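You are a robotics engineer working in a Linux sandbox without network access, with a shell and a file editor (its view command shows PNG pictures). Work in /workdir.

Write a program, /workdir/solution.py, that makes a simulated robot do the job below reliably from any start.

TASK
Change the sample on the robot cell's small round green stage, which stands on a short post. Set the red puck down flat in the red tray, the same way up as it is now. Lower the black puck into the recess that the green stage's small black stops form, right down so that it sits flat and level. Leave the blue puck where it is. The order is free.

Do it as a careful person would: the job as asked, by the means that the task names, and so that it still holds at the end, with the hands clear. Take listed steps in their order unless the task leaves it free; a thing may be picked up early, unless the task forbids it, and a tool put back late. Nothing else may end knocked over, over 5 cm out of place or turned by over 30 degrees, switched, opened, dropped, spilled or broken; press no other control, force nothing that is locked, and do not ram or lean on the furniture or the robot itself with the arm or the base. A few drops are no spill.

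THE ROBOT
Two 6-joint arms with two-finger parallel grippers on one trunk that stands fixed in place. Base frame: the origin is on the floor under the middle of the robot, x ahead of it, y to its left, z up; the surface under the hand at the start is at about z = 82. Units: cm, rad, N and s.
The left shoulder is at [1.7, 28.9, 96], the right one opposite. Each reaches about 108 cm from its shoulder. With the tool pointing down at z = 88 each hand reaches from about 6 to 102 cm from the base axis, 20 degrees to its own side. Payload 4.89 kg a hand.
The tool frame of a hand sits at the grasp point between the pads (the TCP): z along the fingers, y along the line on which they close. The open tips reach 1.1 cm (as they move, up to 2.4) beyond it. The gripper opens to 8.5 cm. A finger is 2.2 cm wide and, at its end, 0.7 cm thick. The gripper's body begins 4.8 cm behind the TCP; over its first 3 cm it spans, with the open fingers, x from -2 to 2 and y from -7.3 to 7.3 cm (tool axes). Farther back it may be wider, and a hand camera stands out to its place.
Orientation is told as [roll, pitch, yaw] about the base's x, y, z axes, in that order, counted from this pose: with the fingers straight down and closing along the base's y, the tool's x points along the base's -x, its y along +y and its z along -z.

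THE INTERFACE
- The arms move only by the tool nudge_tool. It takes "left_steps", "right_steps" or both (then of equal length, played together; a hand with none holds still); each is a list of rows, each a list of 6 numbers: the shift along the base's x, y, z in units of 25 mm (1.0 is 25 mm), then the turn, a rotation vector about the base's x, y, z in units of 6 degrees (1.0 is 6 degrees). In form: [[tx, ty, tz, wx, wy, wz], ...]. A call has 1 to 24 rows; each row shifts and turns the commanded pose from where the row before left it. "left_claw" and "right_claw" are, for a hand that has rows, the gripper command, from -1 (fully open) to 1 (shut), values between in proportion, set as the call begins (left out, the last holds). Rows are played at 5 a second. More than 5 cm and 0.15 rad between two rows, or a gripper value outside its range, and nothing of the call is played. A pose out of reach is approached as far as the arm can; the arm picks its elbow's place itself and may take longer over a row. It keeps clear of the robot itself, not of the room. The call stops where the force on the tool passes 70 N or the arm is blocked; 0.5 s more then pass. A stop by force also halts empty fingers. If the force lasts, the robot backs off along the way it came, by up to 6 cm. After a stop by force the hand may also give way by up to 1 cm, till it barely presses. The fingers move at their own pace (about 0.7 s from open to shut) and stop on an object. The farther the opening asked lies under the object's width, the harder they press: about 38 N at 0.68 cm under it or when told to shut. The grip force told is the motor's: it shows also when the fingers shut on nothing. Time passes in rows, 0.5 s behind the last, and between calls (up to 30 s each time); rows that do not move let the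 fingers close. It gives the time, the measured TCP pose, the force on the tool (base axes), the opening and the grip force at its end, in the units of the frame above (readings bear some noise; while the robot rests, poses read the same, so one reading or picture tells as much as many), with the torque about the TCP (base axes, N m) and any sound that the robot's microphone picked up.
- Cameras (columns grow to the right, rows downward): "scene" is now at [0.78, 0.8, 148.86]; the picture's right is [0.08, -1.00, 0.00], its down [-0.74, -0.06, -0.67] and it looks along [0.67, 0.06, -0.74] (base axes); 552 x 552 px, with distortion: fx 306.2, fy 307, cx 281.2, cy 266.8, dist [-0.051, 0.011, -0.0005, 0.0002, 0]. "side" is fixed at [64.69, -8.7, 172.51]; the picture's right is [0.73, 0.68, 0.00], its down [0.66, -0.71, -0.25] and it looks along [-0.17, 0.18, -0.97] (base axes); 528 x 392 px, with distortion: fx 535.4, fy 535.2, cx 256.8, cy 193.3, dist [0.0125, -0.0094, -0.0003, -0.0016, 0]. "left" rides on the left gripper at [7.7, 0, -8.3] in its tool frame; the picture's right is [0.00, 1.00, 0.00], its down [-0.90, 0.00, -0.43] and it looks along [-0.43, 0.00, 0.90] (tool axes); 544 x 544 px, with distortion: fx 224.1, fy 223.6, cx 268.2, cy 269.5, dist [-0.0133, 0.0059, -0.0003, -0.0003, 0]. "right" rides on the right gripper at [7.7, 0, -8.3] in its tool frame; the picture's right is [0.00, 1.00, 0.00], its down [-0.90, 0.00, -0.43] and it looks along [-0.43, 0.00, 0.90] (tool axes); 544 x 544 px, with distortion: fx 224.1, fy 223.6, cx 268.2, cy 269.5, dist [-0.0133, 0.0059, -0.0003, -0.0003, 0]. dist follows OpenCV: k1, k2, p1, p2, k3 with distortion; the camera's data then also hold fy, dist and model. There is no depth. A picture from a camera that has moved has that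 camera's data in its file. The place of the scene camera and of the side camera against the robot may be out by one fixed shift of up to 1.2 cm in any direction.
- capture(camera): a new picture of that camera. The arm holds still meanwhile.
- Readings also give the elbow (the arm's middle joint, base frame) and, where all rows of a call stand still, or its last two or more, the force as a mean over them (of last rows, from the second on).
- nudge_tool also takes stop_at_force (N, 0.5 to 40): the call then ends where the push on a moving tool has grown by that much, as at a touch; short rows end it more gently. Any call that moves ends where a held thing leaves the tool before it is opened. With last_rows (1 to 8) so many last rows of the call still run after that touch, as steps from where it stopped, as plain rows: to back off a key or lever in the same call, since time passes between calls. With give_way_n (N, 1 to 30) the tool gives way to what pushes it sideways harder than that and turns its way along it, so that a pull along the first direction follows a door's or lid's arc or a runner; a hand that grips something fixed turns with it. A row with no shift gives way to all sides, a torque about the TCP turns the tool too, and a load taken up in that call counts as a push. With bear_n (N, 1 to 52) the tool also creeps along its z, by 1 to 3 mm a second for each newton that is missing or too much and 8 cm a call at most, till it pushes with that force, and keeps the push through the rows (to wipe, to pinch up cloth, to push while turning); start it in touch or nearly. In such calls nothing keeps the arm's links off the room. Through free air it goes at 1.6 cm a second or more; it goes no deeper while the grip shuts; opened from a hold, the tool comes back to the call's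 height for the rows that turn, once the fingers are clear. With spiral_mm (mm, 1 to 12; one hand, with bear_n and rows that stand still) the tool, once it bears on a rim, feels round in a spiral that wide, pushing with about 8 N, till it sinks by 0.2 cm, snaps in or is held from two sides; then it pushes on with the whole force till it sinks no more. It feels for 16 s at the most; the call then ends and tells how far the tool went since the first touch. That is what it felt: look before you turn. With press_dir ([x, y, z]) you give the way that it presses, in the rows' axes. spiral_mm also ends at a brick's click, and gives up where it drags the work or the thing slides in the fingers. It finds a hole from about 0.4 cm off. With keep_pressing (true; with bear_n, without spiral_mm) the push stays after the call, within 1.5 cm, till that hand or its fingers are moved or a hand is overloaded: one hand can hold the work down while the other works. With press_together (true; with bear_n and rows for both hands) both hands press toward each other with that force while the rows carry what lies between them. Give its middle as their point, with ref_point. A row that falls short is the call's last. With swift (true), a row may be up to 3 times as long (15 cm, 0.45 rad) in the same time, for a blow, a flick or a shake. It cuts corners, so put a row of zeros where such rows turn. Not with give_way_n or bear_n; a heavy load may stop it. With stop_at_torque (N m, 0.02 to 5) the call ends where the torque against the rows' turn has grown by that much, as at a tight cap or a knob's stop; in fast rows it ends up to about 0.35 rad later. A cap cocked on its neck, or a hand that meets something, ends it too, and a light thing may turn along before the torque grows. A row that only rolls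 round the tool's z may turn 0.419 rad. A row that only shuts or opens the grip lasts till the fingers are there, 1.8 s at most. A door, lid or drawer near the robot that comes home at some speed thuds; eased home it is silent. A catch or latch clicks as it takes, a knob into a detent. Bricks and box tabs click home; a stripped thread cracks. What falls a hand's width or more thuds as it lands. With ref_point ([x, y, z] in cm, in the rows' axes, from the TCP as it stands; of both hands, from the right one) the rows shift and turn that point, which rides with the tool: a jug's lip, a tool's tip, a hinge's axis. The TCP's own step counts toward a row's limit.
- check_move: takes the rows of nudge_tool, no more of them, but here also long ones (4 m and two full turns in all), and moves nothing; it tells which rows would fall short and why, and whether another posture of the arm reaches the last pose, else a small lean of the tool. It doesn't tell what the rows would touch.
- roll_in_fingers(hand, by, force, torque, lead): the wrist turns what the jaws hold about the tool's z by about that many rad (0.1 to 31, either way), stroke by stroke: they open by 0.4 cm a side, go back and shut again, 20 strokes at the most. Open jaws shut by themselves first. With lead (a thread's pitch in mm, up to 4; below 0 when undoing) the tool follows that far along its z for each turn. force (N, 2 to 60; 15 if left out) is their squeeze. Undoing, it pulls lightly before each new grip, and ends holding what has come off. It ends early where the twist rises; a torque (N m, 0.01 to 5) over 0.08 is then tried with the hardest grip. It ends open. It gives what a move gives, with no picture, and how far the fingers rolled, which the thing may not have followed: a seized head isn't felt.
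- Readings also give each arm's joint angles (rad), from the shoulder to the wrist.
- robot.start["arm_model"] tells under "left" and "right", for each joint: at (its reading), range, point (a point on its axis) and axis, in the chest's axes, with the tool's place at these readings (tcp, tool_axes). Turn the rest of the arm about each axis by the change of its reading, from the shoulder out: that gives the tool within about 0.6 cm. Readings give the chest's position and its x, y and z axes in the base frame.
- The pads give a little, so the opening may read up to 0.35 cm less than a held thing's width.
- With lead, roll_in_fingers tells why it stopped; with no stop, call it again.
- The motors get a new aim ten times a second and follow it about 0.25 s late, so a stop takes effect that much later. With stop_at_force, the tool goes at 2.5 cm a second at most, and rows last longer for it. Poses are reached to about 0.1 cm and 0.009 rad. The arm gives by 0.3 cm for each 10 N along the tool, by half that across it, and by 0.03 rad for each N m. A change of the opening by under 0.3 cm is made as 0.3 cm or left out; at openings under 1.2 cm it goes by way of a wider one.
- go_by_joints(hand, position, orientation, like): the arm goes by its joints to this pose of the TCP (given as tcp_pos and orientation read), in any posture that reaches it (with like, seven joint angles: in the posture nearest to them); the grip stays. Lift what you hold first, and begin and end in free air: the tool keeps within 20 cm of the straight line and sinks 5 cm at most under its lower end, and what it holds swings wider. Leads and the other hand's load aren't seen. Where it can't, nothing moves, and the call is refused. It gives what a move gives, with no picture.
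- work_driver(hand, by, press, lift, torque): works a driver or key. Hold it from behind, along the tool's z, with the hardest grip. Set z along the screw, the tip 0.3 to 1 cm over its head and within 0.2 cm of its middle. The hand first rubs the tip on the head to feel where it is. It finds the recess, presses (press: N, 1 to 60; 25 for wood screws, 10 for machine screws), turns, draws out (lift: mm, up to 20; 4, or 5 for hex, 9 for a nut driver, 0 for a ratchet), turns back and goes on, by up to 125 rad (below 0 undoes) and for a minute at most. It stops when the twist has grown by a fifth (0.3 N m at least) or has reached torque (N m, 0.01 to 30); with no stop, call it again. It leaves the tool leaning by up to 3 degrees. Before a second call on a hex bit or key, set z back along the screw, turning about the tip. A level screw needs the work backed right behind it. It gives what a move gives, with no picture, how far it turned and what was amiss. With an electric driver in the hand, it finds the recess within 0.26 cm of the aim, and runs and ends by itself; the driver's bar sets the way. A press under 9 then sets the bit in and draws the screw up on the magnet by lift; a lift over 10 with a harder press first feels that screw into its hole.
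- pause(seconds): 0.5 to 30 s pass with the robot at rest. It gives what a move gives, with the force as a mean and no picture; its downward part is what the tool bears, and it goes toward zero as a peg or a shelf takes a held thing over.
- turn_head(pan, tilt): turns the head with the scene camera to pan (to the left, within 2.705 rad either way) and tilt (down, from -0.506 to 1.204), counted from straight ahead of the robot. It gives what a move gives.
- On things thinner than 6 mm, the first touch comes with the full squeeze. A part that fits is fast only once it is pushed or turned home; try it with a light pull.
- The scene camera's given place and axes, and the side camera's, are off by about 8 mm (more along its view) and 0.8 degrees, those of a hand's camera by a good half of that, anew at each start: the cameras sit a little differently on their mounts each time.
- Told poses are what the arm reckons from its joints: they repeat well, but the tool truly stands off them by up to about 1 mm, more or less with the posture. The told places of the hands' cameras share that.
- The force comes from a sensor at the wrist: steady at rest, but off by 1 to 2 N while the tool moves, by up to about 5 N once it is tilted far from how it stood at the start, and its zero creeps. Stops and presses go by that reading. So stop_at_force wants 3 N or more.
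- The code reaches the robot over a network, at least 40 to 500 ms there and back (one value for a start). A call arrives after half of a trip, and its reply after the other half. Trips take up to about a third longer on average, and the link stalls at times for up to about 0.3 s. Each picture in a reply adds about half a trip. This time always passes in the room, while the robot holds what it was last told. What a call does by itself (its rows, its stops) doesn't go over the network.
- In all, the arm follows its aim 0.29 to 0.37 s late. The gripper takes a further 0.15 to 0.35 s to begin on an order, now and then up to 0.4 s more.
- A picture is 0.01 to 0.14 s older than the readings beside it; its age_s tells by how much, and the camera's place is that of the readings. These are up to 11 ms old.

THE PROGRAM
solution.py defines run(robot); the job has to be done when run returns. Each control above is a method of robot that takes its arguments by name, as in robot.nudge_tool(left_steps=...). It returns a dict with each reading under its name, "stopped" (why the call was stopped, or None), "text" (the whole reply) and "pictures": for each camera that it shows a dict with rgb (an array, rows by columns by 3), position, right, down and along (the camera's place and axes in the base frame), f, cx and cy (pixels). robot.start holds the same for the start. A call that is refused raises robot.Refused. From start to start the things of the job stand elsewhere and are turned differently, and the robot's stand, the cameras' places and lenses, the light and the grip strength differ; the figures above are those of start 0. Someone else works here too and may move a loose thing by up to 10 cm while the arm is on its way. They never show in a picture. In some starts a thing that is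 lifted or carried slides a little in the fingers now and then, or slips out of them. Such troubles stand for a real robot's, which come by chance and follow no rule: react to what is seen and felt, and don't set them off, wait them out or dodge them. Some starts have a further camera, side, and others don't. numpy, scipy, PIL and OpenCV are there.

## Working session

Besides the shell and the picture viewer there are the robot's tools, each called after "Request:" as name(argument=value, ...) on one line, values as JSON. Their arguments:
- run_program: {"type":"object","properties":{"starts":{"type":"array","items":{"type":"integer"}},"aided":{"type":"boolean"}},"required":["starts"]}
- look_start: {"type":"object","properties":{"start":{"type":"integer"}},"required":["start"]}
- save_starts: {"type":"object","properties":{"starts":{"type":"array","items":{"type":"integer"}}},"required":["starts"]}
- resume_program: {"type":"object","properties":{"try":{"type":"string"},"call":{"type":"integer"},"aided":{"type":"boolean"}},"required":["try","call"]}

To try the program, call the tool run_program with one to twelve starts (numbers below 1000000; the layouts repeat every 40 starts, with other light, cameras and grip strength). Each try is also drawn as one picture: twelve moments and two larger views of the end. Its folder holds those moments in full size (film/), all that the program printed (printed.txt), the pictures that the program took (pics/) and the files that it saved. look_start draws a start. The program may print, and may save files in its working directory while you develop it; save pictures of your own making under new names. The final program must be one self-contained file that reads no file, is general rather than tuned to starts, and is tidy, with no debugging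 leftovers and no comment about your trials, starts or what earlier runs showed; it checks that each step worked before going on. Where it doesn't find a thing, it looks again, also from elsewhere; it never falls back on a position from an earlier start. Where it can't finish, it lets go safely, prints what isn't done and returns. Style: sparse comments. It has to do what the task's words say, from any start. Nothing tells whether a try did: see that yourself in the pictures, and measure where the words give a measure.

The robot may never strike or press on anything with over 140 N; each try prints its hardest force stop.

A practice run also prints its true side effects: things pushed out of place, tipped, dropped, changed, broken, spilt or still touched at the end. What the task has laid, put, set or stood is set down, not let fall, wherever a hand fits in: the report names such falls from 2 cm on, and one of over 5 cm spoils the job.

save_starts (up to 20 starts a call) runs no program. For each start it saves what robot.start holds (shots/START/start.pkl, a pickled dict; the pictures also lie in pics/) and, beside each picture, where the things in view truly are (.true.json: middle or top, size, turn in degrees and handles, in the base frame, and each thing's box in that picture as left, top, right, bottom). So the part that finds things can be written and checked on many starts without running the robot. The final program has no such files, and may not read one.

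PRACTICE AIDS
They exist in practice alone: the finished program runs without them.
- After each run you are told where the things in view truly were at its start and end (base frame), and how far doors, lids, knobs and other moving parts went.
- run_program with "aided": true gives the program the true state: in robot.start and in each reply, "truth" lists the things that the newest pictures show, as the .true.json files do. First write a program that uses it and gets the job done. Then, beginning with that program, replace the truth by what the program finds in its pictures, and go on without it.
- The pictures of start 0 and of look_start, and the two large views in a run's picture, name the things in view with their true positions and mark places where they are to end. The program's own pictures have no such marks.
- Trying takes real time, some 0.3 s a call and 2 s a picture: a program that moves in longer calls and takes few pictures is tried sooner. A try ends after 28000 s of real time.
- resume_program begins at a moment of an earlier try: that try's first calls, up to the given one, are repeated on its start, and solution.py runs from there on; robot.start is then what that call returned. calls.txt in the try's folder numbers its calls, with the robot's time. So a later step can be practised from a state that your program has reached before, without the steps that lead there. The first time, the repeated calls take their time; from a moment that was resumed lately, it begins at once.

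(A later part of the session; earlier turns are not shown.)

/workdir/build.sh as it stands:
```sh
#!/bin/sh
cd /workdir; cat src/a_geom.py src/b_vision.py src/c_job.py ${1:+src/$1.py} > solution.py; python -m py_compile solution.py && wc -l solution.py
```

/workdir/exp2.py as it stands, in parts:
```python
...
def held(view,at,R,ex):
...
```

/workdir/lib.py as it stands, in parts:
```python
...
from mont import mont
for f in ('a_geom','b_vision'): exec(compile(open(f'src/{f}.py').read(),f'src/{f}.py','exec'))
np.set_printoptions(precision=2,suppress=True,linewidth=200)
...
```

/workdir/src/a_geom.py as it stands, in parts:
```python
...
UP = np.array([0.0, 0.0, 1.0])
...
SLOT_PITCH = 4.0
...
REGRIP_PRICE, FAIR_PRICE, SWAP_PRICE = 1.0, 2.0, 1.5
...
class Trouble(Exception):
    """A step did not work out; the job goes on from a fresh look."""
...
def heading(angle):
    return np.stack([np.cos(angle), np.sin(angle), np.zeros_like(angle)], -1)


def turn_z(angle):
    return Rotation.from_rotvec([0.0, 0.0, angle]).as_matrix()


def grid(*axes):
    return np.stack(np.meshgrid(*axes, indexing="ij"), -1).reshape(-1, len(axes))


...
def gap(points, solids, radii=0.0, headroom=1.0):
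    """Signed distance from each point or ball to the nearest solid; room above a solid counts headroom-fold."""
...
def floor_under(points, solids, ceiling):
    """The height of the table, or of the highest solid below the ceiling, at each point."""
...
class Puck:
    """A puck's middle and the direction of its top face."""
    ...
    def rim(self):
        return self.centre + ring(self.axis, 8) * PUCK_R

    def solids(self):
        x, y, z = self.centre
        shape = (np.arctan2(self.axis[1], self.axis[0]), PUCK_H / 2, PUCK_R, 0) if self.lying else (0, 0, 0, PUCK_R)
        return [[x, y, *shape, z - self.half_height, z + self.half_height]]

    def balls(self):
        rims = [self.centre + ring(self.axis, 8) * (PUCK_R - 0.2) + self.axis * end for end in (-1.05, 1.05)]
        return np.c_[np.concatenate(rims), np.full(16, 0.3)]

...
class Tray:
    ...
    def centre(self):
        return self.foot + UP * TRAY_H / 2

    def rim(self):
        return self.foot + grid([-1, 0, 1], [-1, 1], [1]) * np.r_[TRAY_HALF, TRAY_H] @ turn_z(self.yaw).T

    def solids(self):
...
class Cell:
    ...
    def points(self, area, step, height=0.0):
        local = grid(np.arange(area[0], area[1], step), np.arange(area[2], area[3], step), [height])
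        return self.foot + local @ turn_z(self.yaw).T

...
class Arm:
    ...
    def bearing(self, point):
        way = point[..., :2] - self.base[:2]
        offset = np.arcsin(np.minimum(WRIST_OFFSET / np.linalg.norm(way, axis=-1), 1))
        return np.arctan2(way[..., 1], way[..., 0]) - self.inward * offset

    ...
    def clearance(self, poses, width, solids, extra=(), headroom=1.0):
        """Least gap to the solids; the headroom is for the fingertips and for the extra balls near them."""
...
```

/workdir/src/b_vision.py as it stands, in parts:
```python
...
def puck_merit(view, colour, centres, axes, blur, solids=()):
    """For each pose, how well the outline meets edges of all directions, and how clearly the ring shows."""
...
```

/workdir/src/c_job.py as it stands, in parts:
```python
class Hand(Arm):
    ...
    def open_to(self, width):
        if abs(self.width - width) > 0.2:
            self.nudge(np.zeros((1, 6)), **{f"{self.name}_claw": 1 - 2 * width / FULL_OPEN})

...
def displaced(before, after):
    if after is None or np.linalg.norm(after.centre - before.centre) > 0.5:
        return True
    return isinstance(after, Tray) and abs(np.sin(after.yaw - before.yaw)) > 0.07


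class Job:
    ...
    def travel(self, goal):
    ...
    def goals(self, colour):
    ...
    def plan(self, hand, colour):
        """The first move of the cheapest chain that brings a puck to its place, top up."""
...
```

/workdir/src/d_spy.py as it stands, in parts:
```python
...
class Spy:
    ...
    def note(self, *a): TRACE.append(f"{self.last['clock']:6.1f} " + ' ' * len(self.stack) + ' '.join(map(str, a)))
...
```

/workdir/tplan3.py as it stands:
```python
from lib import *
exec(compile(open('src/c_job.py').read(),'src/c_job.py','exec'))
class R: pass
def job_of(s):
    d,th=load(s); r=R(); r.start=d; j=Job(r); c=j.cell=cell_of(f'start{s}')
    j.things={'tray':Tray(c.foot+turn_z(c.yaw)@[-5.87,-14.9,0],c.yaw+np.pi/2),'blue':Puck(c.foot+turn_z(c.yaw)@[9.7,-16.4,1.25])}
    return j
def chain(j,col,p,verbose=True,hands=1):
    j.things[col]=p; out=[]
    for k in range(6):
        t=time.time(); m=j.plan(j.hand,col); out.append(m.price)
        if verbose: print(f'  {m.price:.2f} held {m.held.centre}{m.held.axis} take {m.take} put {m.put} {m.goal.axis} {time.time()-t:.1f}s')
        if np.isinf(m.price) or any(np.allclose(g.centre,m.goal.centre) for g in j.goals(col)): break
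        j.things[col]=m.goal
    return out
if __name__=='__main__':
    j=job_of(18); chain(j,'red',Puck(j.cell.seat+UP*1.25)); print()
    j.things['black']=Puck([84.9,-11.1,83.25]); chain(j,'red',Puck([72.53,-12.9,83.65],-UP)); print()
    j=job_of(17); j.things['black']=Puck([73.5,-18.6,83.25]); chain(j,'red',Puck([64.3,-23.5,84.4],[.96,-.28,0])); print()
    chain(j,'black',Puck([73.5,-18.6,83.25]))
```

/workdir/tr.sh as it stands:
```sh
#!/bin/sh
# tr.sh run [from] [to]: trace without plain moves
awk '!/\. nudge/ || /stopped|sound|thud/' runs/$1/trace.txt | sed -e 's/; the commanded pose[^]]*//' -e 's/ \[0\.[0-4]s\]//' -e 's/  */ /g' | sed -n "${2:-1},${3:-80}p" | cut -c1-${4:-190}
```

View /workdir/v/a.png

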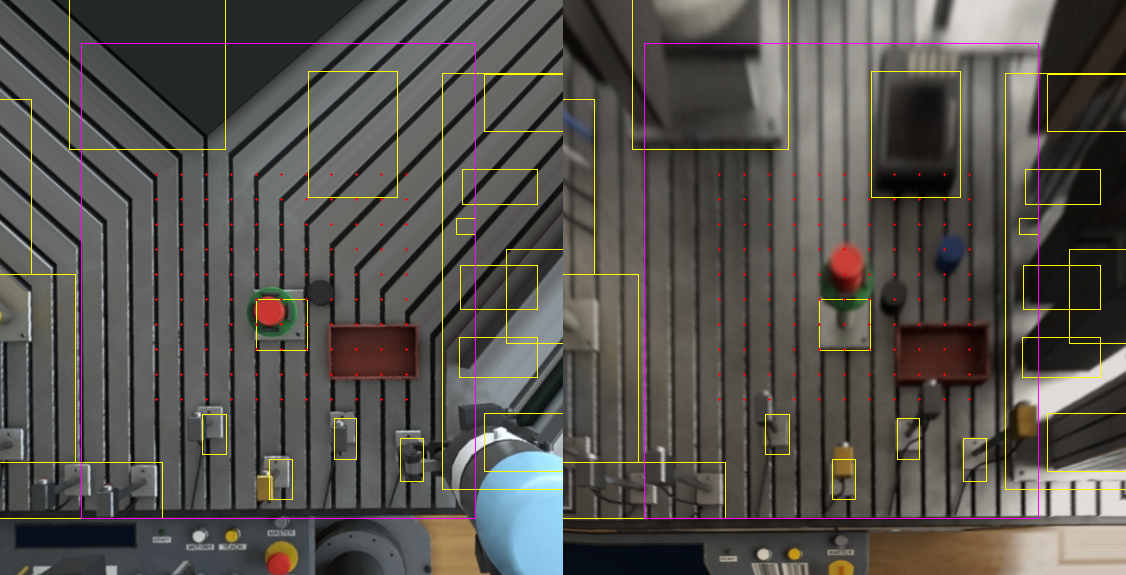

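```bash
cd /workdir && cat > ed.py <<'E'
class F:
    def __init__(s,p): s.p='/workdir/src/'+{'a':'a_geom','b':'b_vision','c':'c_job','d':'d_spy'}[p]+'.py'; s.s=open(s.p).read()
    def sub(s,a,b):
        assert s.s.count(a)==1,(s.s.count(a),a); s.s=s.s.replace(a,b); open(s.p,'w').write(s.s); return s
    def cut(s,a,b,new):
        i=s.s.index(a); j=s.s.index(b,i) if b else len(s.s); s.s=s.s[:i]+new+s.s[j:]; open(s.p,'w').write(s.s); return s
E
python - <<'E'
from ed import F
c=F('c')
c.sub("self.cell.points((-8, 17, -8, 9), 2 * SLOT_PITCH)","self.cell.foot + grid([-8, 4, 16], [-16, 0, 16], [0]) @ turn_z(self.cell.yaw).T")
c.sub("np.arange(8) * np.pi / 4","np.arange(16) * np.pi / 8").sub("""            for _ in range(3):
                onward""","""            for _ in range(4):
                onward""")
E
python tplan3.py; cat > t2.py <<'E'
from tplan3 import *
rng=np.random.default_rng(int(sys.argv[1]))
for n in range(30):
    s=rng.integers(40); j=job_of(s); c=j.cell
    while True:
        ax=[UP,-UP,heading(rng.uniform(0,6.3)),heading(rng.uniform(0,6.3))][rng.integers(4)]
        loc=np.r_[rng.uniform([-10,-22],[-2,-8]),0] if n%2 else np.r_[rng.uniform([-20,-26],[22,15]),0]
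        pt=c.foot+turn_z(c.yaw)@loc; p=Puck(pt,ax); p.centre[2]=floor_under(pt[None],j.solids(),83)[0]+p.half_height
        B=p.balls(); B=np.r_[B[:,:3],p.rim()]; g=gap(B[B[:,2]>p.centre[2]-p.half_height+.15],[x for x in j.solids() if x[7]>p.centre[2]-p.half_height+.1]).min()
        if g>0.05 and (g<0.6 or rng.random()<.25): break
    j.things['red']=p
    pr=[j.plan(h,'red') for h in (j.hand,j.spare)]
    print(s,loc[:2].round(1),'up' if ax[2]>.5 else 'down' if ax[2]<-.5 else 'lie',round(float(g),1),[round(float(m.price),1) for m in pr],pr[0].held.axis,flush=True)
E
(OMP_NUM_THREADS=1 python t2.py 1 > o1.txt & OMP_NUM_THREADS=1 python t2.py 2 > o2.txt; wait); paste o1.txt o2.txt
```

```text
  0.06 held [0.   0.   1.89][-0. -0. -1.] take [ 5.5  76.3  -1.9  93.14  0.    0.  ] put [  5.5   71.22 -17.09  85.54   0.17   0.  ] [0. 0. 1.] 0.4s

  12.44 held [0.   0.   3.19][0. 0. 1.] take [  5.5   72.53 -12.9   86.84  -0.     0.  ] put [ 5.5  68.31 -2.32 86.44  0.    0.  ] [-0. -0. -1.] 2.6s
  8.73 held [0.25 0.   2.18][ 0.34 -0.    0.94] take [ 5.5  67.83 -2.14 85.38 -0.35  0.35] put [ 5.5  91.18 14.47 85.38  1.05  0.35] [-0. -0. -1.] 2.6s
  7.35 held [-0.74  0.    2.12][-0.77 -0.    0.64] take [ 5.5  90.87 13.92 85.18 -2.09 -0.87] put [ 5.5  78.17 12.85 85.15  0.84  0.7 ] [0.67 0.74 0.  ] 2.6s
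  5.12 held [0.   0.   2.84][ 0. -1.  0.] take [ 4.   80.15 13.67 86.68  2.41  0.33] put [ 4.   80.15 13.67 86.68 -0.73 -0.33] [-0.67 -0.74  0.  ] 2.6s
  2.89 held [-0.74  0.    2.12][ 0.77 -0.   -0.64] take [ 5.5  78.17 12.85 85.15  0.84  0.7 ] put [ 5.5  90.87 13.92 85.18 -2.09 -0.87] [0. 0. 1.] 2.6s
  0.66 held [0.25 0.   2.18][-0.34 -0.   -0.94] take [ 5.5  91.18 14.47 85.38  1.05  0.35] put [  5.5   70.71 -17.18  85.78   0.17   0.35] [0. 0. 1.] 0.4s

  4.74 held [0.   0.   2.84][ 0. -1.  0.] take [  4.    64.3  -23.5   87.24   1.29   0.  ] put [ 4.   75.58  4.78 86.68 -0.87 -0.33] [-0.77 -0.64  0.  ] 2.6s
  2.64 held [-0.74  0.    2.12][ 0.77 -0.   -0.64] take [ 5.5  73.5   4.25 85.15  0.7   0.7 ] put [ 5.5  86.36  3.45 85.18 -2.09 -0.87] [0. 0. 1.] 2.6s
  0.42 held [0.25 0.   2.18][-0.34 -0.   -0.94] take [ 5.5  86.6   4.05 85.38  0.87  0.35] put [  5.5   61.94 -24.43  85.78  -0.     0.35] [0. 0. 1.] 0.5s

  0.19 held [0.1  0.   2.06][-0.17 -0.   -0.98] take [  5.5   73.27 -18.47  85.29  -0.52   0.17] put [  5.5   69.34 -10.1   93.29   0.     0.17] [0. 0. 1.] 0.3s
18 [-13.3  13.8] lie 0.4 [6.7, 6.5] [ 0.98 -0.    0.17]	33 [ 7.6 -2.9] lie 2.0 [2.8, 14.4] [0. 1. 0.]
11 [ -5.8 -15.6] lie 1.8 [5.3, 5.2] [ 0. -1.  0.]	10 [ -5.8 -19. ] lie 0.7 [2.9, 7.5] [ 0. -1.  0.]
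18 [-12.  -22.7] up 0.4 [0.5, 1.3] [-0.17 -0.   -0.98]	20 [  5.4 -21.4] lie 3.0 [1.7, 2.4] [ 0.64 -0.   -0.77]
8 [ -6.2 -18.2] lie 1.2 [5.2, inf] [0. 1. 0.]	34 [ -5.6 -10.9] down 0.5 [6.5, 7.6] [ 0.5  -0.    0.87]
33 [-13.7  -6.2] lie 0.5 [2.8, 9.2] [ 0. -1.  0.]	18 [18.1  1.5] lie 4.2 [inf, 5.8] [ 0. -0.  1.]
38 [ -3.9 -12.2] lie 0.2 [3.0, 7.2] [0. 1. 0.]	17 [ -7.1 -12.2] down 0.5 [9.1, 5.7] [-0.17 -0.    0.98]
10 [ 9.  -5.5] down 3.2 [4.9, 7.2] [ 0.5  -0.    0.87]	25 [ 7.3 13. ] lie 7.7 [3.0, 5.9] [0. 1. 0.]
36 [ -4.5 -14.7] up 0.3 [0.5, 2.0] [-0.17 -0.   -0.98]	6 [ -4.4 -18. ] lie 0.3 [5.7, inf] [0. 1. 0.]
25 [-11.2  11.1] down 1.2 [4.1, 8.3] [-0.87 -0.    0.5 ]	7 [20.5 14.5] lie 6.5 [inf, inf] [ 0. -0.  1.]
31 [ -4.9 -13.4] lie 1.5 [3.4, 6.1] [ 0. -1.  0.]	32 [ -7.1 -12.8] lie 0.9 [4.1, 3.6] [ 0. -1.  0.]
24 [8.2 2.4] lie 2.5 [3.0, 4.0] [-0.94 -0.   -0.34]	13 [-1.   3.6] up 0.5 [16.0, inf] [-0.17 -0.   -0.98]
31 [-4.8 -8.7] up 0.3 [0.4, 1.8] [ 0.17 -0.   -0.98]	12 [ -2.7 -10.6] down 0.1 [10.8, 7.3] [-0.34 -0.    0.94]
3 [ 7.3 -2. ] lie 1.5 [3.3, 6.6] [ 0. -1.  0.]	7 [15.6  1. ] lie 6.1 [3.3, 16.9] [ 0. -1.  0.]
37 [ -5.4 -10.7] down 0.3 [8.0, 8.8] [ 0.5  -0.    0.87]	26 [ -7.6 -16.9] lie 0.1 [4.1, 7.4] [ 0. -1.  0.]
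10 [ 0.1 -3.8] down 0.4 [19.8, 23.1] [ 0.64 -0.    0.77]	36 [-6.9  9.9] lie 4.6 [4.9, 3.3] [ 0. -1.  0.]
20 [ -7.  -12.5] up 0.7 [0.6, 1.0] [ 0.17 -0.   -0.98]	18 [ -4.5 -11.5] up 0.4 [2.2, 4.3] [-0. -0. -1.]
25 [10.5  9.6] lie 6.7 [2.9, 5.4] [0. 1. 0.]	25 [10.9 -0.2] up 4.8 [0.1, 0.9] [-0. -0. -1.]
39 [ -4.3 -17.7] down 0.2 [5.6, 15.7] [ 0.5  -0.    0.87]	39 [ -7.4 -11.6] lie 0.2 [3.1, 21.9] [0. 1. 0.]
16 [ 13.8 -14.9] lie 0.4 [3.2, inf] [ 0. -1.  0.]	39 [  7.2 -22.1] down 1.7 [4.7, 6.2] [ 0.5  -0.    0.87]
28 [ -7.5 -14.6] up 0.1 [0.4, 2.7] [ 0.17 -0.   -0.98]	38 [ -9.3 -14. ] down 0.1 [5.2, 16.0] [ 0.5  -0.    0.87]
27 [ 0.4 -6.7] lie 0.5 [3.2, 15.6] [ 0. -1.  0.]	26 [7.6 6.5] up 2.4 [0.0, 0.6] [-0. -0. -1.]
16 [ -4.5 -17.4] down 0.4 [5.1, 19.7] [ 0.5  -0.    0.87]	1 [ -4.3 -11.2] lie 0.2 [3.6, 4.5] [0. 1. 0.]
24 [  6.7 -11.4] lie 2.6 [3.0, 4.2] [0. 1. 0.]	1 [ 18.2 -21.4] lie 2.6 [inf, inf] [ 0. -0.  1.]
13 [ -9.4 -20.7] up 0.2 [0.4, 4.7] [-0. -0. -1.]	3 [ -4.5 -14.7] lie 0.3 [3.0, 6.7] [ 0. -1.  0.]
6 [-3.9 -5.3] lie 0.2 [6.3, 4.1] [ 0.98 -0.    0.17]	37 [19.3  7. ] down 7.0 [5.2, 5.2] [ 0.64 -0.    0.77]
34 [ -6.9 -15. ] lie 0.8 [3.3, inf] [ 0. -1.  0.]	8 [ -2.4 -14.8] down 0.3 [8.1, inf] [-0.77 -0.    0.64]
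37 [12.3 13. ] lie 10.3 [3.5, 3.2] [0. 1. 0.]	5 [-12.4 -17.6] up 0.3 [0.7, 22.9] [ 0.34 -0.   -0.94]
1 [-2.6 -8.9] up 0.2 [0.6, 1.9] [-0. -0. -1.]	23 [ -7.7 -11.1] lie 0.2 [3.6, 3.9] [ 0. -1.  0.]
4 [5.6 8.3] up 2.6 [0.1, 0.8] [-0. -0. -1.]	30 [-9.5 -1.6] lie 3.6 [3.2, 19.7] [ 0. -1.  0.]
35 [ -5.4 -10.6] lie 0.2 [2.8, 9.6] [ 0. -1.  0.]	19 [ -9.3 -18.5] down 0.1 [7.6, 5.6] [-0.77 -0.    0.64]
```

```bash
cd /workdir && python - <<'E'
from ed import F
F('c').sub("np.full(len(pucks) - len(goals), np.inf)]","np.full(len(pucks) - len(goals), DEAD_END_PRICE)]")
F('a').sub("REGRIP_PRICE, FAIR_PRICE, SWAP_PRICE = 1.0, 2.0, 1.5","REGRIP_PRICE, SWAP_PRICE, FAIR_PRICE, DEAD_END_PRICE = 1.0, 1.5, 2.0, 12.0")
E
./build.sh d_spy
```

```text
1352 solution.py
```

Request:
run_program(starts=[16,17,18], aided=true)

```text
start 16: the program ran to its end; ended at 152 s after 81 calls; force stops 0; side effects: none; picture: runs/010_start16/film.png
truly, at the start (base frame, cm): round workpiece middle [73.5, 9.8, 91.2], turned 6.0 degrees; reject tray top [69.2, -5.6, 82.4], turned 96.0 degrees; round workpiece middle [81.9, 1.0, 83.2], turned 98.0 degrees; first cell pick-up nest top [73.5, 9.8, 90.0], turned 6.0 degrees; reject tray middle [69.2, -5.6, 83.2], turned 96.0 degrees; first robot wrist middle [82.5, 32.5, 143.0], turned to 0.0 degrees (shut -100.0, open 30.0); first cell motors button middle [35.3, 20.5, 76.5], slid to -0.0 (shut 0.0, open 0.4); first cell teach button middle [35.9, 15.0, 76.5], slid to -0.0 (shut 0.0, open 0.4); first cell master button middle [39.0, 7.0, 76.5], slid to -0.0 (shut 0.0, open 0.4); first cell emergency stop middle [32.8, 6.4, 78.8], slid to 0.0 (shut 0.0, open 1.0)
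truly, at the end (base frame, cm): round workpiece middle [69.9, -9.2, 83.6], turned -35.0 degrees; reject tray top [69.2, -5.6, 82.4], turned 96.0 degrees; round workpiece middle [73.5, 9.7, 91.2], turned 98.0 degrees; first cell pick-up nest top [73.5, 9.8, 90.0], turned 6.0 degrees
truly, parts that move: first robot wrist turns from -100 (shut) to 30 (open) degrees: 0 at the start, 0 to 0 on the way, 0 at the end; first cell motors button slides from 0 (shut) to 4 (open) mm: -0 at the start, -0 to -0 on the way, -0 at the end; first cell teach button slides from 0 (shut) to 4 (open) mm: -0 at the start, -0 to -0 on the way, -0 at the end; first cell master button slides from 0 (shut) to 4 (open) mm: -0 at the start, -0 to -0 on the way, -0 at the end; first cell emergency stop slides from 0 (shut) to 10 (open) mm: 0 at the start, 0 to 0 on the way, 0 at the end; first robot turret turns from -70 (shut) to 70 (open) degrees: 0 at the start, 0 to 0 on the way, 0 at the end; first cell start button slides from 0 (shut) to 4 (open) mm: -0 at the start, -0 to -0 on the way, -0 at the end; first cell home button slides from 0 (shut) to 4 (open) mm: -0 at the start, -0 to -0 on the way, -0 at the end
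The red puck sits flat in the red tray.
The black puck sits flat in the recess of the stage.

start 17: the program ran to its end; ended at 320 s after 138 calls; force stops 0; side effects: none; picture: runs/010_start17/film.png
truly, at the start (base frame, cm): round workpiece middle [69.6, -10.1, 91.2], turned -5.0 degrees; reject tray top [62.5, -24.5, 82.4], turned 85.0 degrees; round workpiece middle [73.5, -18.6, 83.2], turned 109.0 degrees; first cell pick-up nest top [69.6, -10.1, 90.0], turned -5.0 degrees; reject tray middle [62.5, -24.5, 83.2], turned 85.0 degrees; first robot wrist middle [82.5, 10.5, 143.0], turned to 0.0 degrees (shut -100.0, open 30.0)
truly, at the end (base frame, cm): round workpiece middle [62.7, -24.6, 83.6], turned -173.0 degrees; reject tray top [62.7, -24.6, 82.4], turned 86.0 degrees; round workpiece middle [69.6, -10.1, 91.2], turned 112.0 degrees; first cell pick-up nest top [69.6, -10.1, 90.0], turned -5.0 degrees
truly, parts that move: first robot wrist turns from -100 (shut) to 30 (open) degrees: 0 at the start, 0 to 0 on the way, 0 at the end; first robot turret turns from -70 (shut) to 70 (open) degrees: 0 at the start, 0 to 0 on the way, 0 at the end; first cell master button slides from 0 (shut) to 4 (open) mm: -0 at the start, -0 to -0 on the way, -0 at the end; first cell teach button slides from 0 (shut) to 4 (open) mm: -0 at the start, -0 to -0 on the way, -0 at the end; first cell emergency stop slides from 0 (shut) to 10 (open) mm: 0 at the start, 0 to 0 on the way, 0 at the end; first cell motors button slides from 0 (shut) to 4 (open) mm: -0 at the start, -0 to -0 on the way, -0 at the end; first cell start button slides from 0 (shut) to 4 (open) mm: -0 at the start, -0 to -0 on the way, -0 at the end; first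 cell jog minus button slides from 0 (shut) to 4 (open) mm: -0 at the start, -0 to -0 on the way, -0 at the end
Starting over with the red puck: the left hand did not arrive: stopped in row 6 (left hand): the held thing left the tool.
The red puck sits flat in the red tray.
The black puck sits flat in the recess of the stage.

start 18: the program ran to its end; ended at 175 s after 82 calls; force stops 0; side effects: none; picture: runs/010_start18/film.png
truly, at the start (base frame, cm): round workpiece middle [76.3, -1.9, 91.2], turned 3.0 degrees; reject tray top [71.3, -17.1, 82.4], turned 93.0 degrees; round workpiece middle [84.9, -11.1, 83.2], turned -59.0 degrees; first cell pick-up nest top [76.3, -1.9, 90.0], turned 3.0 degrees; first cell motors button middle [38.6, 10.5, 76.5], slid to -0.0 (shut 0.0, open 0.4); first cell teach button middle [38.9, 5.0, 76.5], slid to -0.0 (shut 0.0, open 0.4); first cell master button middle [41.7, -3.1, 76.5], slid to -0.0 (shut 0.0, open 0.4); first cell emergency stop middle [35.4, -3.5, 78.8], slid to 0.0 (shut 0.0, open 1.0); first robot wrist middle [86.2, 20.4, 143.0], turned to 0.0 degrees (shut -100.0, open 30.0); first cell jog plus button middle [30.3, 15.5, 76.5], slid to -0.0 (shut 0.0, open 0.4); first cell home button middle [30.6, 10.0, 76.5], slid to -0.0 (shut 0.0, open 0.4); reject tray middle [71.3, -17.1, 83.2], turned 93.0 degrees; first cell jog minus button middle [30.0, 20.5, 76.5], slid to -0.0 (shut 0.0, open 0.4)
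truly, at the end (base frame, cm): round workpiece middle [71.0, -17.1, 83.6], turned -27.0 degrees; reject tray top [71.3, -17.1, 82.4], turned 93.0 degrees; round workpiece middle [76.3, -1.8, 91.2], turned -55.0 degrees; first cell pick-up nest top [76.3, -1.9, 90.0], turned 3.0 degrees
truly, parts that move: first cell motors button slides from 0 (shut) to 4 (open) mm: -0 at the start, -0 to -0 on the way, -0 at the end; first cell teach button slides from 0 (shut) to 4 (open) mm: -0 at the start, -0 to -0 on the way, -0 at the end; first cell master button slides from 0 (shut) to 4 (open) mm: -0 at the start, -0 to -0 on the way, -0 at the end; first cell emergency stop slides from 0 (shut) to 10 (open) mm: 0 at the start, 0 to 0 on the way, 0 at the end; first robot wrist turns from -100 (shut) to 30 (open) degrees: 0 at the start, 0 to 0 on the way, 0 at the end; first cell jog plus button slides from 0 (shut) to 4 (open) mm: -0 at the start, -0 to -0 on the way, -0 at the end; first cell home button slides from 0 (shut) to 4 (open) mm: -0 at the start, -0 to -0 on the way, -0 at the end; first cell jog minus button slides from 0 (shut) to 4 (open) mm: -0 at the start, -0 to -0 on the way, -0 at the end
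The red puck sits flat in the red tray.
The black puck sits flat in the recess of the stage.
```

```bash
cd /workdir && ./tr.sh 010_start17 14 200 200 | grep -v "PIC\|fit_tray\|fit_puck\|anything_moved -> False\|pick:\|place ->\|search:tray\|approach"; echo; ./tr.sh 010_start18 14 200 170 | grep "held\|measure\|search:[rb]\|fit_puck"
```

```text
 23.5 plan:red -> 0.22 held [-0. -0. -1.] take [ 5.5 69.63 -10.11 93.14 -2.27 0. ] put [ 5.5 62.52 -24.47 85.54 -2.97 0. ] [0. 0. 1.] [0.5s]
 36.9 plan:red -> 0.15 held [-0. -0. -1.] take [0. 0. 0. 0. 0. 0.] put [ 5.5 62.52 -24.47 85.54 -2.97 0. ] [0. 0. 1.]
 41.1 . nudge l [62.55, -24.48, 90.57] [0.003, -0.004, -2.967] 2.84 0.0 [0.1, 0.1, 0.4] ['heard: thud', 'stopped in row 6 (left hand): the held thing left the tool]
 41.1 carry TROUBLE the left hand did not arrive: stopped in row 6 (left hand): the held thing left the tool
 41.1 place TROUBLE the left hand did not arrive: stopped in row 6 (left hand): the held thing left the tool
 42.8 . pause l [62.56, -24.5, 90.58] [0.005, -0.002, -2.969] 2.84 0.1 [-0.1, 0.5, 0.3] 
 44.5 recover -> None
 44.5 in_place:red -> False
 46.9 search:red -> (Puck([ 65.44 -20.16 84.4 ],[ 1. -0.07 0. ]), 0.41) [1.0s]
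 60.6 measure_puck:red -> (Puck([ 65.01 -20.21 84.4 ],[1. 0.05 0. ]), 0.08) [3.4s]
 65.9 search:red -> (Puck([ 63.09 -29.78 84.4 ],[0.05 1. 0. ]), 0.53) [1.1s]
 81.9 measure_puck:red -> (Puck([ 63.12 -29.84 84.4 ],[0.07 1. 0. ]), 0.50) [3.5s]
 81.9 top_end -> [-0.07 -1. -0. ]
 81.9 plan:red -> 8.74 held [0. 1. 0.] take [ 4. 62.2 -29.77 87.08 -3.21 -0.33] put [ 4. 75.46 4.82 86.68 2.28 0.33] [-0.76 -0.65 0. ] [12.5s]
 81.9 plan:red -> 22.73 held [-0.87 -0. 0.5 ] take [ 4.7 63.24 -28.12 85.7 -1.64 0.52] put [ 5.5 73.74 6.83 85.3 -0.86 0.52] [ 0.65 -0.76 0. ] [2.8s]
 113.8 plan:red -> 4.16 held [0. 1. 0.] take [0. 0. 0. 0. 0. 0.] put [ 4. 85.28 -10.49 86.68 1.88 -0.33] [-0.95 -0.31 0. ] [2.7s]
 130.9 fit_held -> (Puck([-0.01 -0. 2.92],[-0. 1. -0.]), 0.62)
 130.9 carry -> Puck([ 85.56 -11.37 84. ],[-0.95 -0.31 0. ]) [3.8s]
 134.4 fit_held -> (Puck([ 0. -0. 2.84],[-0. 1. -0.]), 0.56)
 139.0 . nudge l [85.32, -10.53, 86.72] [0.002, 0.333, 1.883] 2.52 20.8 [1.2, 0.4, 1.5] ["stopped in row 9 (left hand): the force on the tool changed by as much as was asked]
 139.0 fit_held -> (Puck([-0.06 -0. 2.98],[-0. 1. -0.]), 0.57)
 139.0 touch_down -> True [0.6s]
 161.3 measure_puck:red -> (Puck([ 85.47 -11.21 84. ],[0.95 0.32 0. ]), 0.57) [3.2s]
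 161.3 in_place:red -> False [3.9s]
 161.3 plan:red -> 2.40 held [-0.64 -0. -0.77] take [ 5.5 83.57 -11.86 84.96 -2.81 -0.87] put [ 5.5 61.78 -25.09 85.72 0.7 0.7 ] [0. 0. 1.] [2.6s]
 161.3 plan:red -> 3.27 held [ 0. -1. 0.] take [ 4. 85.52 -11.18 86.84 -1.24 0. ] put [ 4. 86. 5. 86.68 -0.47 0.33] [-0.45 -0.89 0. ] [2.6s]
 190.4 plan:red -> 0.77 held [-0.64 -0. -0.77] take [0. 0. 0. 0. 0. 0.] put [ 5.5 63.26 -23.85 85.72 -2.44 0.7 ] [0. 0. 1.]
 197.2 fit_held -> (Puck([-0.26 0. 2.69],[-0.59 0. -0.81]), 0.66)
 197.2 carry -> Puck([ 62.52 -24.47 83.65],[0. 0. 1.]) [0.8s]
 200.9 fit_held -> (Puck([-0.16 0. 2.67],[-0.59 0. -0.81]), 0.74)
 205.4 . nudge l [63.88, -23.4, 85.76] [0.002, -0.628, -2.44] 3.92 21.2 [0.3, 0.3, 0.4] ["stopped in row 10 (left hand): the force on the tool changed by as much as was asked]
 205.4 fit_held -> (Puck([-0.13 -0. 2.65],[-0.59 -0. -0.81]), 0.50)
 205.4 touch_down -> True [0.7s]
 226.3 measure_puck:red -> (Puck([ 62.79 -24.57 83.65],[0. 0. 1.]), 0.62) [3.0s]
 226.3 top_end -> [0. 0. 1.]
 226.3 in_place:red -> True [3.5s]
 226.3 in_place:black -> False
 226.3 plan:black -> 0.12 held [-0.17 -0. -0.98] take [ 5.5 73.45 -18.5 85.29 -0.52 0.17] put [ 5.5 69.41 -9.94 93.29 -0.7 0.17] [0. 0. 1.]
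 240.4 plan:black -> 0.01 held [-0.17 -0. -0.98] take [0. 0. 0. 0. 0. 0.] put [ 5.5 69.39 -9.98 93.29 -0.52 0.17] [0. 0. 1.]
 244.2 fit_held -> (Puck([ 0.11 -0. 2.12],[-0.17 -0. -0.99]), 0.67)
 244.2 carry -> Puck([ 69.61 -10.11 91.25],[0. 0. 1.]) [0.6s]
 247.7 fit_held -> (Puck([ 0.15 -0. 2.09],[-0.17 -0. -0.98]), 0.71)
 252.2 . nudge l [69.47, -10.0, 93.32] [0.007, -0.174, -0.524] 3.96 20.7 [0.4, -0.9, 0.4] ["stopped in row 10 (left hand): the force on the tool changed by as much as was asked]
 252.2 fit_held -> (Puck([ 0.19 -0. 2.02],[-0.18 -0. -0.98]), 0.60)
 252.2 touch_down -> True [0.6s]
 271.8 measure_puck:black -> (Puck([ 69.64 -10.14 91.25],[0. 0. 1.]), 0.36) [0.5s]
 271.8 in_place:black -> True [0.7s]
 287.9 measure_puck:red -> (Puck([ 62.77 -24.58 83.65],[0. 0. 1.]), 0.62) [3.1s]
 287.9 top_end -> [0. 0. 1.]
 287.9 in_place:red -> True [3.6s]
 311.3 measure_puck:black -> (Puck([ 69.64 -10.12 91.25],[0. 0. 1.]), 0.33) [0.5s]
 311.3 in_place:black -> True [0.8s]

 25.3 plan:red -> 0.21 held [-0. -0. -1.] take [ 5.5 76.29 -1.91 93.14 -2.27 0. ] put [ 5.5 71.1 -17.04 85.54 -2.79 0. ] [0. 0. 1.] [0.5s]
 30.9 fit_puck:red -> (Puck([76.31 -1.89 91.25],[0. 0. 1.]), 0.71)
 30.9 fit_puck:blue -> (Puck([ 86.81 -17.62 83.25],[0. 0. 1.]), 0.44)
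 30.9 fit_puck:black -> (Puck([ 84.95 -11.08 83.25],[0. 0. 1.]), 0.25)
 39.8 plan:red -> 0.13 held [-0. -0. -1.] take [0. 0. 0. 0. 0. 0.] put [ 5.5 71.1 -17.04 85.54 -2.79 0. ] [0. 0. 1.]
 44.1 fit_held -> (Puck([0.02 0. 1.86],[-0.04 0. -1. ]), 0.74)
 47.9 fit_held -> (Puck([0.04 0. 1.84],[-0.05 0. -1. ]), 0.72)
 52.8 fit_held -> (Puck([0.02 0. 1.87],[-0.05 -0. -1. ]), 0.64)
 73.1 fit_puck:red -> (Puck([ 71.12 -17.07 83.65],[0. 0. 1.]), 0.54)
 73.1 measure_puck:red -> (Puck([ 71.12 -17.07 83.65],[0. 0. 1.]), 0.54)
 73.1 fit_puck:blue -> (Puck([ 86.99 -17.73 83.25],[0. 0. 1.]), 0.42)
 73.1 fit_puck:black -> (Puck([ 85.09 -11.13 83.25],[0. 0. 1.]), 0.33)
 73.1 fit_puck:red -> (Puck([ 71.12 -17.07 83.65],[0. 0. 1.]), 0.56)
 73.1 plan:black -> 0.25 held [-0.34 -0. -0.94] take [ 5.5 84.86 -10.57 85.38 -1.4 0.35] put [ 5.5 76.03 -1.47 93.38 -1.05 0.35] [0. 0. 1.]
 78.8 fit_puck:blue -> (Puck([ 86.89 -17.74 83.25],[0. 0. 1.]), 0.48)
 78.8 fit_puck:black -> (Puck([ 85.32 -10.59 83.25],[0. 0. 1.]), 0.05)
 78.8 fit_puck:red -> (Puck([ 71. -17.05 83.65],[0. 0. 1.]), 0.58)
 78.8 search:black -> (Puck([85.99 -2.88 83.25],[0. 0. 1.]), 0.38)
 78.8 plan:black -> 0.19 held [-0.17 -0. -0.98] take [ 5.5 85.8 -2.71 85.29 -0.7 0.17] put [ 5.5 76.24 -1.65 93.29 -1.4 0.17] [0. 0. 1.]
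 82.4 fit_puck:black -> (Puck([85.99 -2.88 83.25],[0. 0. 1.]), 0.46)
 91.5 plan:black -> 0.03 held [-0.17 -0. -0.98] take [0. 0. 0. 0. 0. 0.] put [ 5.5 76.09 -1.74 93.29 -0.7 0.17] [0. 0. 1.]
 95.5 fit_held -> (Puck([ 0.15 -0. 2.14],[-0.17 0. -0.99]), 0.69)
 95.5 fit_puck:red -> (Puck([ 70.95 -17.14 83.65],[0. 0. 1.]), 0.61)
 95.5 plan:black -> 0.03 held [-0.17 0. -0.99] take [0. 0. 0. 0. 0. 0.] put [ 5.5 76.13 -1.78 93.39 -0.7 0.17] [0. 0. 1.]
 95.5 fit_held -> (Puck([ 0.2 -0. 2.04],[-0.17 0. -0.98]), 0.67)
 95.5 fit_puck:red -> (Puck([ 70.95 -17.14 83.65],[0. 0. 1.]), 0.57)
 95.5 plan:black -> 0.03 held [-0.17 0. -0.98] take [0. 0. 0. 0. 0. 0.] put [ 5.5 76.17 -1.81 93.3 -0.7 0.17] [0. 0. 1.]
 95.5 fit_held -> (Puck([ 0.21 -0. 2.05],[-0.17 0. -0.98]), 0.67)
 95.5 fit_puck:red -> (Puck([ 70.95 -17.14 83.65],[0. 0. 1.]), 0.56)
 102.2 fit_held -> (Puck([0.25 0. 2.03],[-0.17 0. -0.98]), 0.71)
 107.1 fit_held -> (Puck([0.22 0. 2.05],[-0.17 0. -0.98]), 0.65)
 128.0 fit_puck:black -> (Puck([76.31 -1.87 91.25],[0. 0. 1.]), 0.29)
 128.0 measure_puck:black -> (Puck([76.31 -1.87 91.25],[0. 0. 1.]), 0.29) [0.5s]
 128.0 fit_puck:blue -> (Puck([ 86.87 -17.69 83.25],[0. 0. 1.]), 0.46)
 128.0 fit_puck:red -> (Puck([ 71.04 -17.05 83.65],[0. 0. 1.]), 0.59)
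 128.0 fit_puck:black -> (Puck([76.34 -1.87 91.25],[0. 0. 1.]), 0.31)
 146.7 fit_puck:red -> (Puck([ 71.1 -17.07 83.65],[0. 0. 1.]), 0.53)
 146.7 measure_puck:red -> (Puck([ 71.1 -17.07 83.65],[0. 0. 1.]), 0.53)
 146.7 fit_puck:red -> (Puck([ 71.1 -17.07 83.65],[0. 0. 1.]), 0.52)
 166.0 fit_puck:black -> (Puck([76.31 -1.87 91.25],[0. 0. 1.]), 0.33)
 166.0 measure_puck:black -> (Puck([76.31 -1.87 91.25],[0. 0. 1.]), 0.33)
 166.0 fit_puck:blue -> (Puck([ 86.84 -17.78 83.25],[0. 0. 1.]), 0.43)
 166.0 fit_puck:black -> (Puck([76.31 -1.87 91.25],[0. 0. 1.]), 0.29)
```

View /workdir/runs/010_start17/film.png

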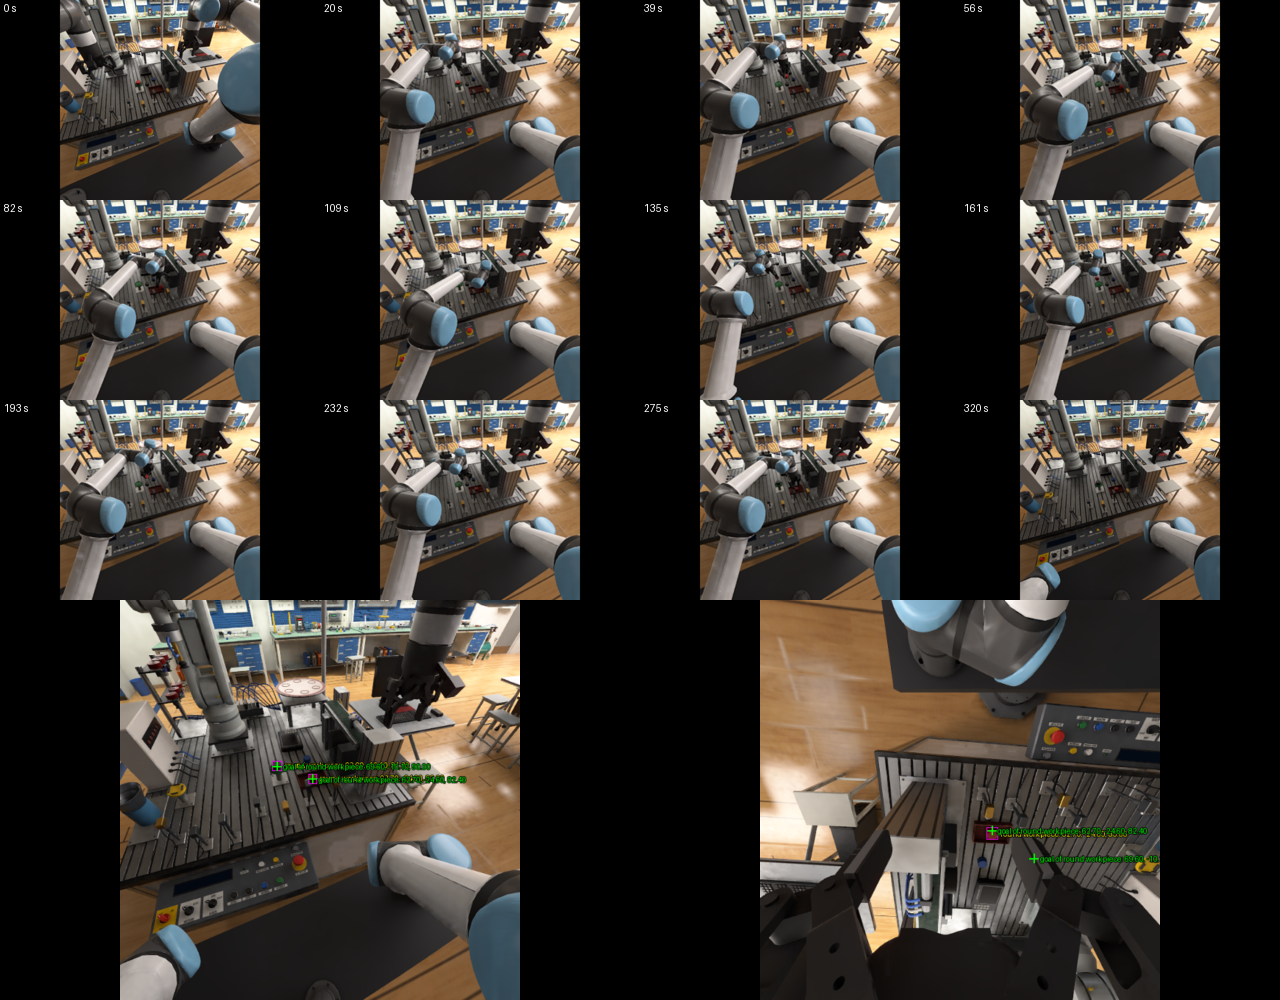

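```bash
cd /workdir && python - <<'E'
from ed import F
F('b').sub("""    return puck_merit(view, colour, puck.centre[None], puck.axis[None], 1.0, solids)[0][0] * coloured
""","""    (outline,), (groove,) = puck_merit(view, colour, puck.centre[None], puck.axis[None], 1.0, solids)
    return (outline + 0.3 * max(groove - 0.1, 0) * (not puck.lying)) * coloured
""")
F('c').cut("def displaced","class Job",'''def displaced(before, after):
    if after is None:
        return True
    shift = np.linalg.norm(after.centre - before.centre)
    return shift > 0.9 or abs(np.sin(after.yaw - before.yaw)) > 0.12 if isinstance(after, Tray) else shift > 0.5


''')
E
cat src/d_spy.py > src/d_drop.py; cat > src/drop_tail.py <<'E'
import os
ATTEMPTS = 24
DROPS = {'red': 3, 'black': 3}
RNG = np.random.default_rng(int.from_bytes(os.urandom(4), 'little'))
_carry = Job.carry
def carry(self):
    c = self.carried
    goal = self.goals(c)[0]
    if DROPS[c] and np.linalg.norm(self.plan(self.hand, c).goal.centre - goal.centre) < 5:
        here = self.hand.pose; t = RNG.uniform(0.3, 1.1)
        P = np.tile(here, (300, 1)); P[:, :3] = here[:3] * (1 - t) + (goal.centre + UP * 7) * t + RNG.uniform([-2, -2, 0], [2, 2, 4], (300, 3))
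        P[:, 3] = self.hand.bearing(here) + RNG.uniform(-2.5, 2.5, 300); P[:, 4] = RNG.uniform(-1.1, 1.1, 300)
        ok = self.clearance(P) > 1.2
        if ok.any():
            DROPS[c] -= 1
            P = P[ok][:10]; self.travel(P[abs(P[:, 4] - here[4]).argmax()])
            self.hand.open_to(self.held.width + 0.5); self.hand.open_to(self.held.width - 1.2)
            SPY.note('DROPPED', c, self.hand.pose)
            raise Trouble('dropped')
    return _carry(self)
Job.carry = carry
E
cat > bd.sh <<'E'
#!/bin/sh
cd /workdir; cat src/d_spy.py src/${1:-drop}_tail.py > src/d_drop.py; ./build.sh d_drop
E
chmod +x bd.sh; ./bd.sh
cat > sm.py <<'E'
import sys,re
for run in sys.argv[1:]:
    print('==',run); truth=''
    for l in open(run+'/trace.txt'):
        w=l.split(); l=re.sub(r'\s+',' ',l.strip()); l=re.sub(r' \[\d+\.\ds\]','',l).replace('-0. ','0 ').replace('. ',' ').replace('Puck','')
        if w[1]=='PIC': truth=l.split(' ',3)[3]; pic=w[2]; continue
        if w[1].startswith('measure_puck'):
            g=[float(x) for x in l.split('[')[1].split(']')[0].split()]; T=eval(truth)
            t=min(T,key=lambda t:sum((a-b)**2 for a,b in zip(t[0],g))) if T else None
            print(l.replace('measure_puck','M'),'pic',pic,'T',t)
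        elif w[1]=='top_end': print('   top',l.split('->')[1])
        elif w[1]=='DROPPED': print(' '.join(w[:3]))
        elif 'TROUBLE' in l and w[1].split(':')[0] in('pick','place','in_place','calibrate','find_cell') and 'dropped' not in l: print(l[:150])
        elif w[1].startswith('approach') and 'TROUBLE' not in l: print(l[:110])
        elif w[1]=='touch_down' and 'False' in l: print(l)
        elif w[1].startswith('in_place') and 'True' in l: print(l)
E
```

```text
1375 solution.py
```

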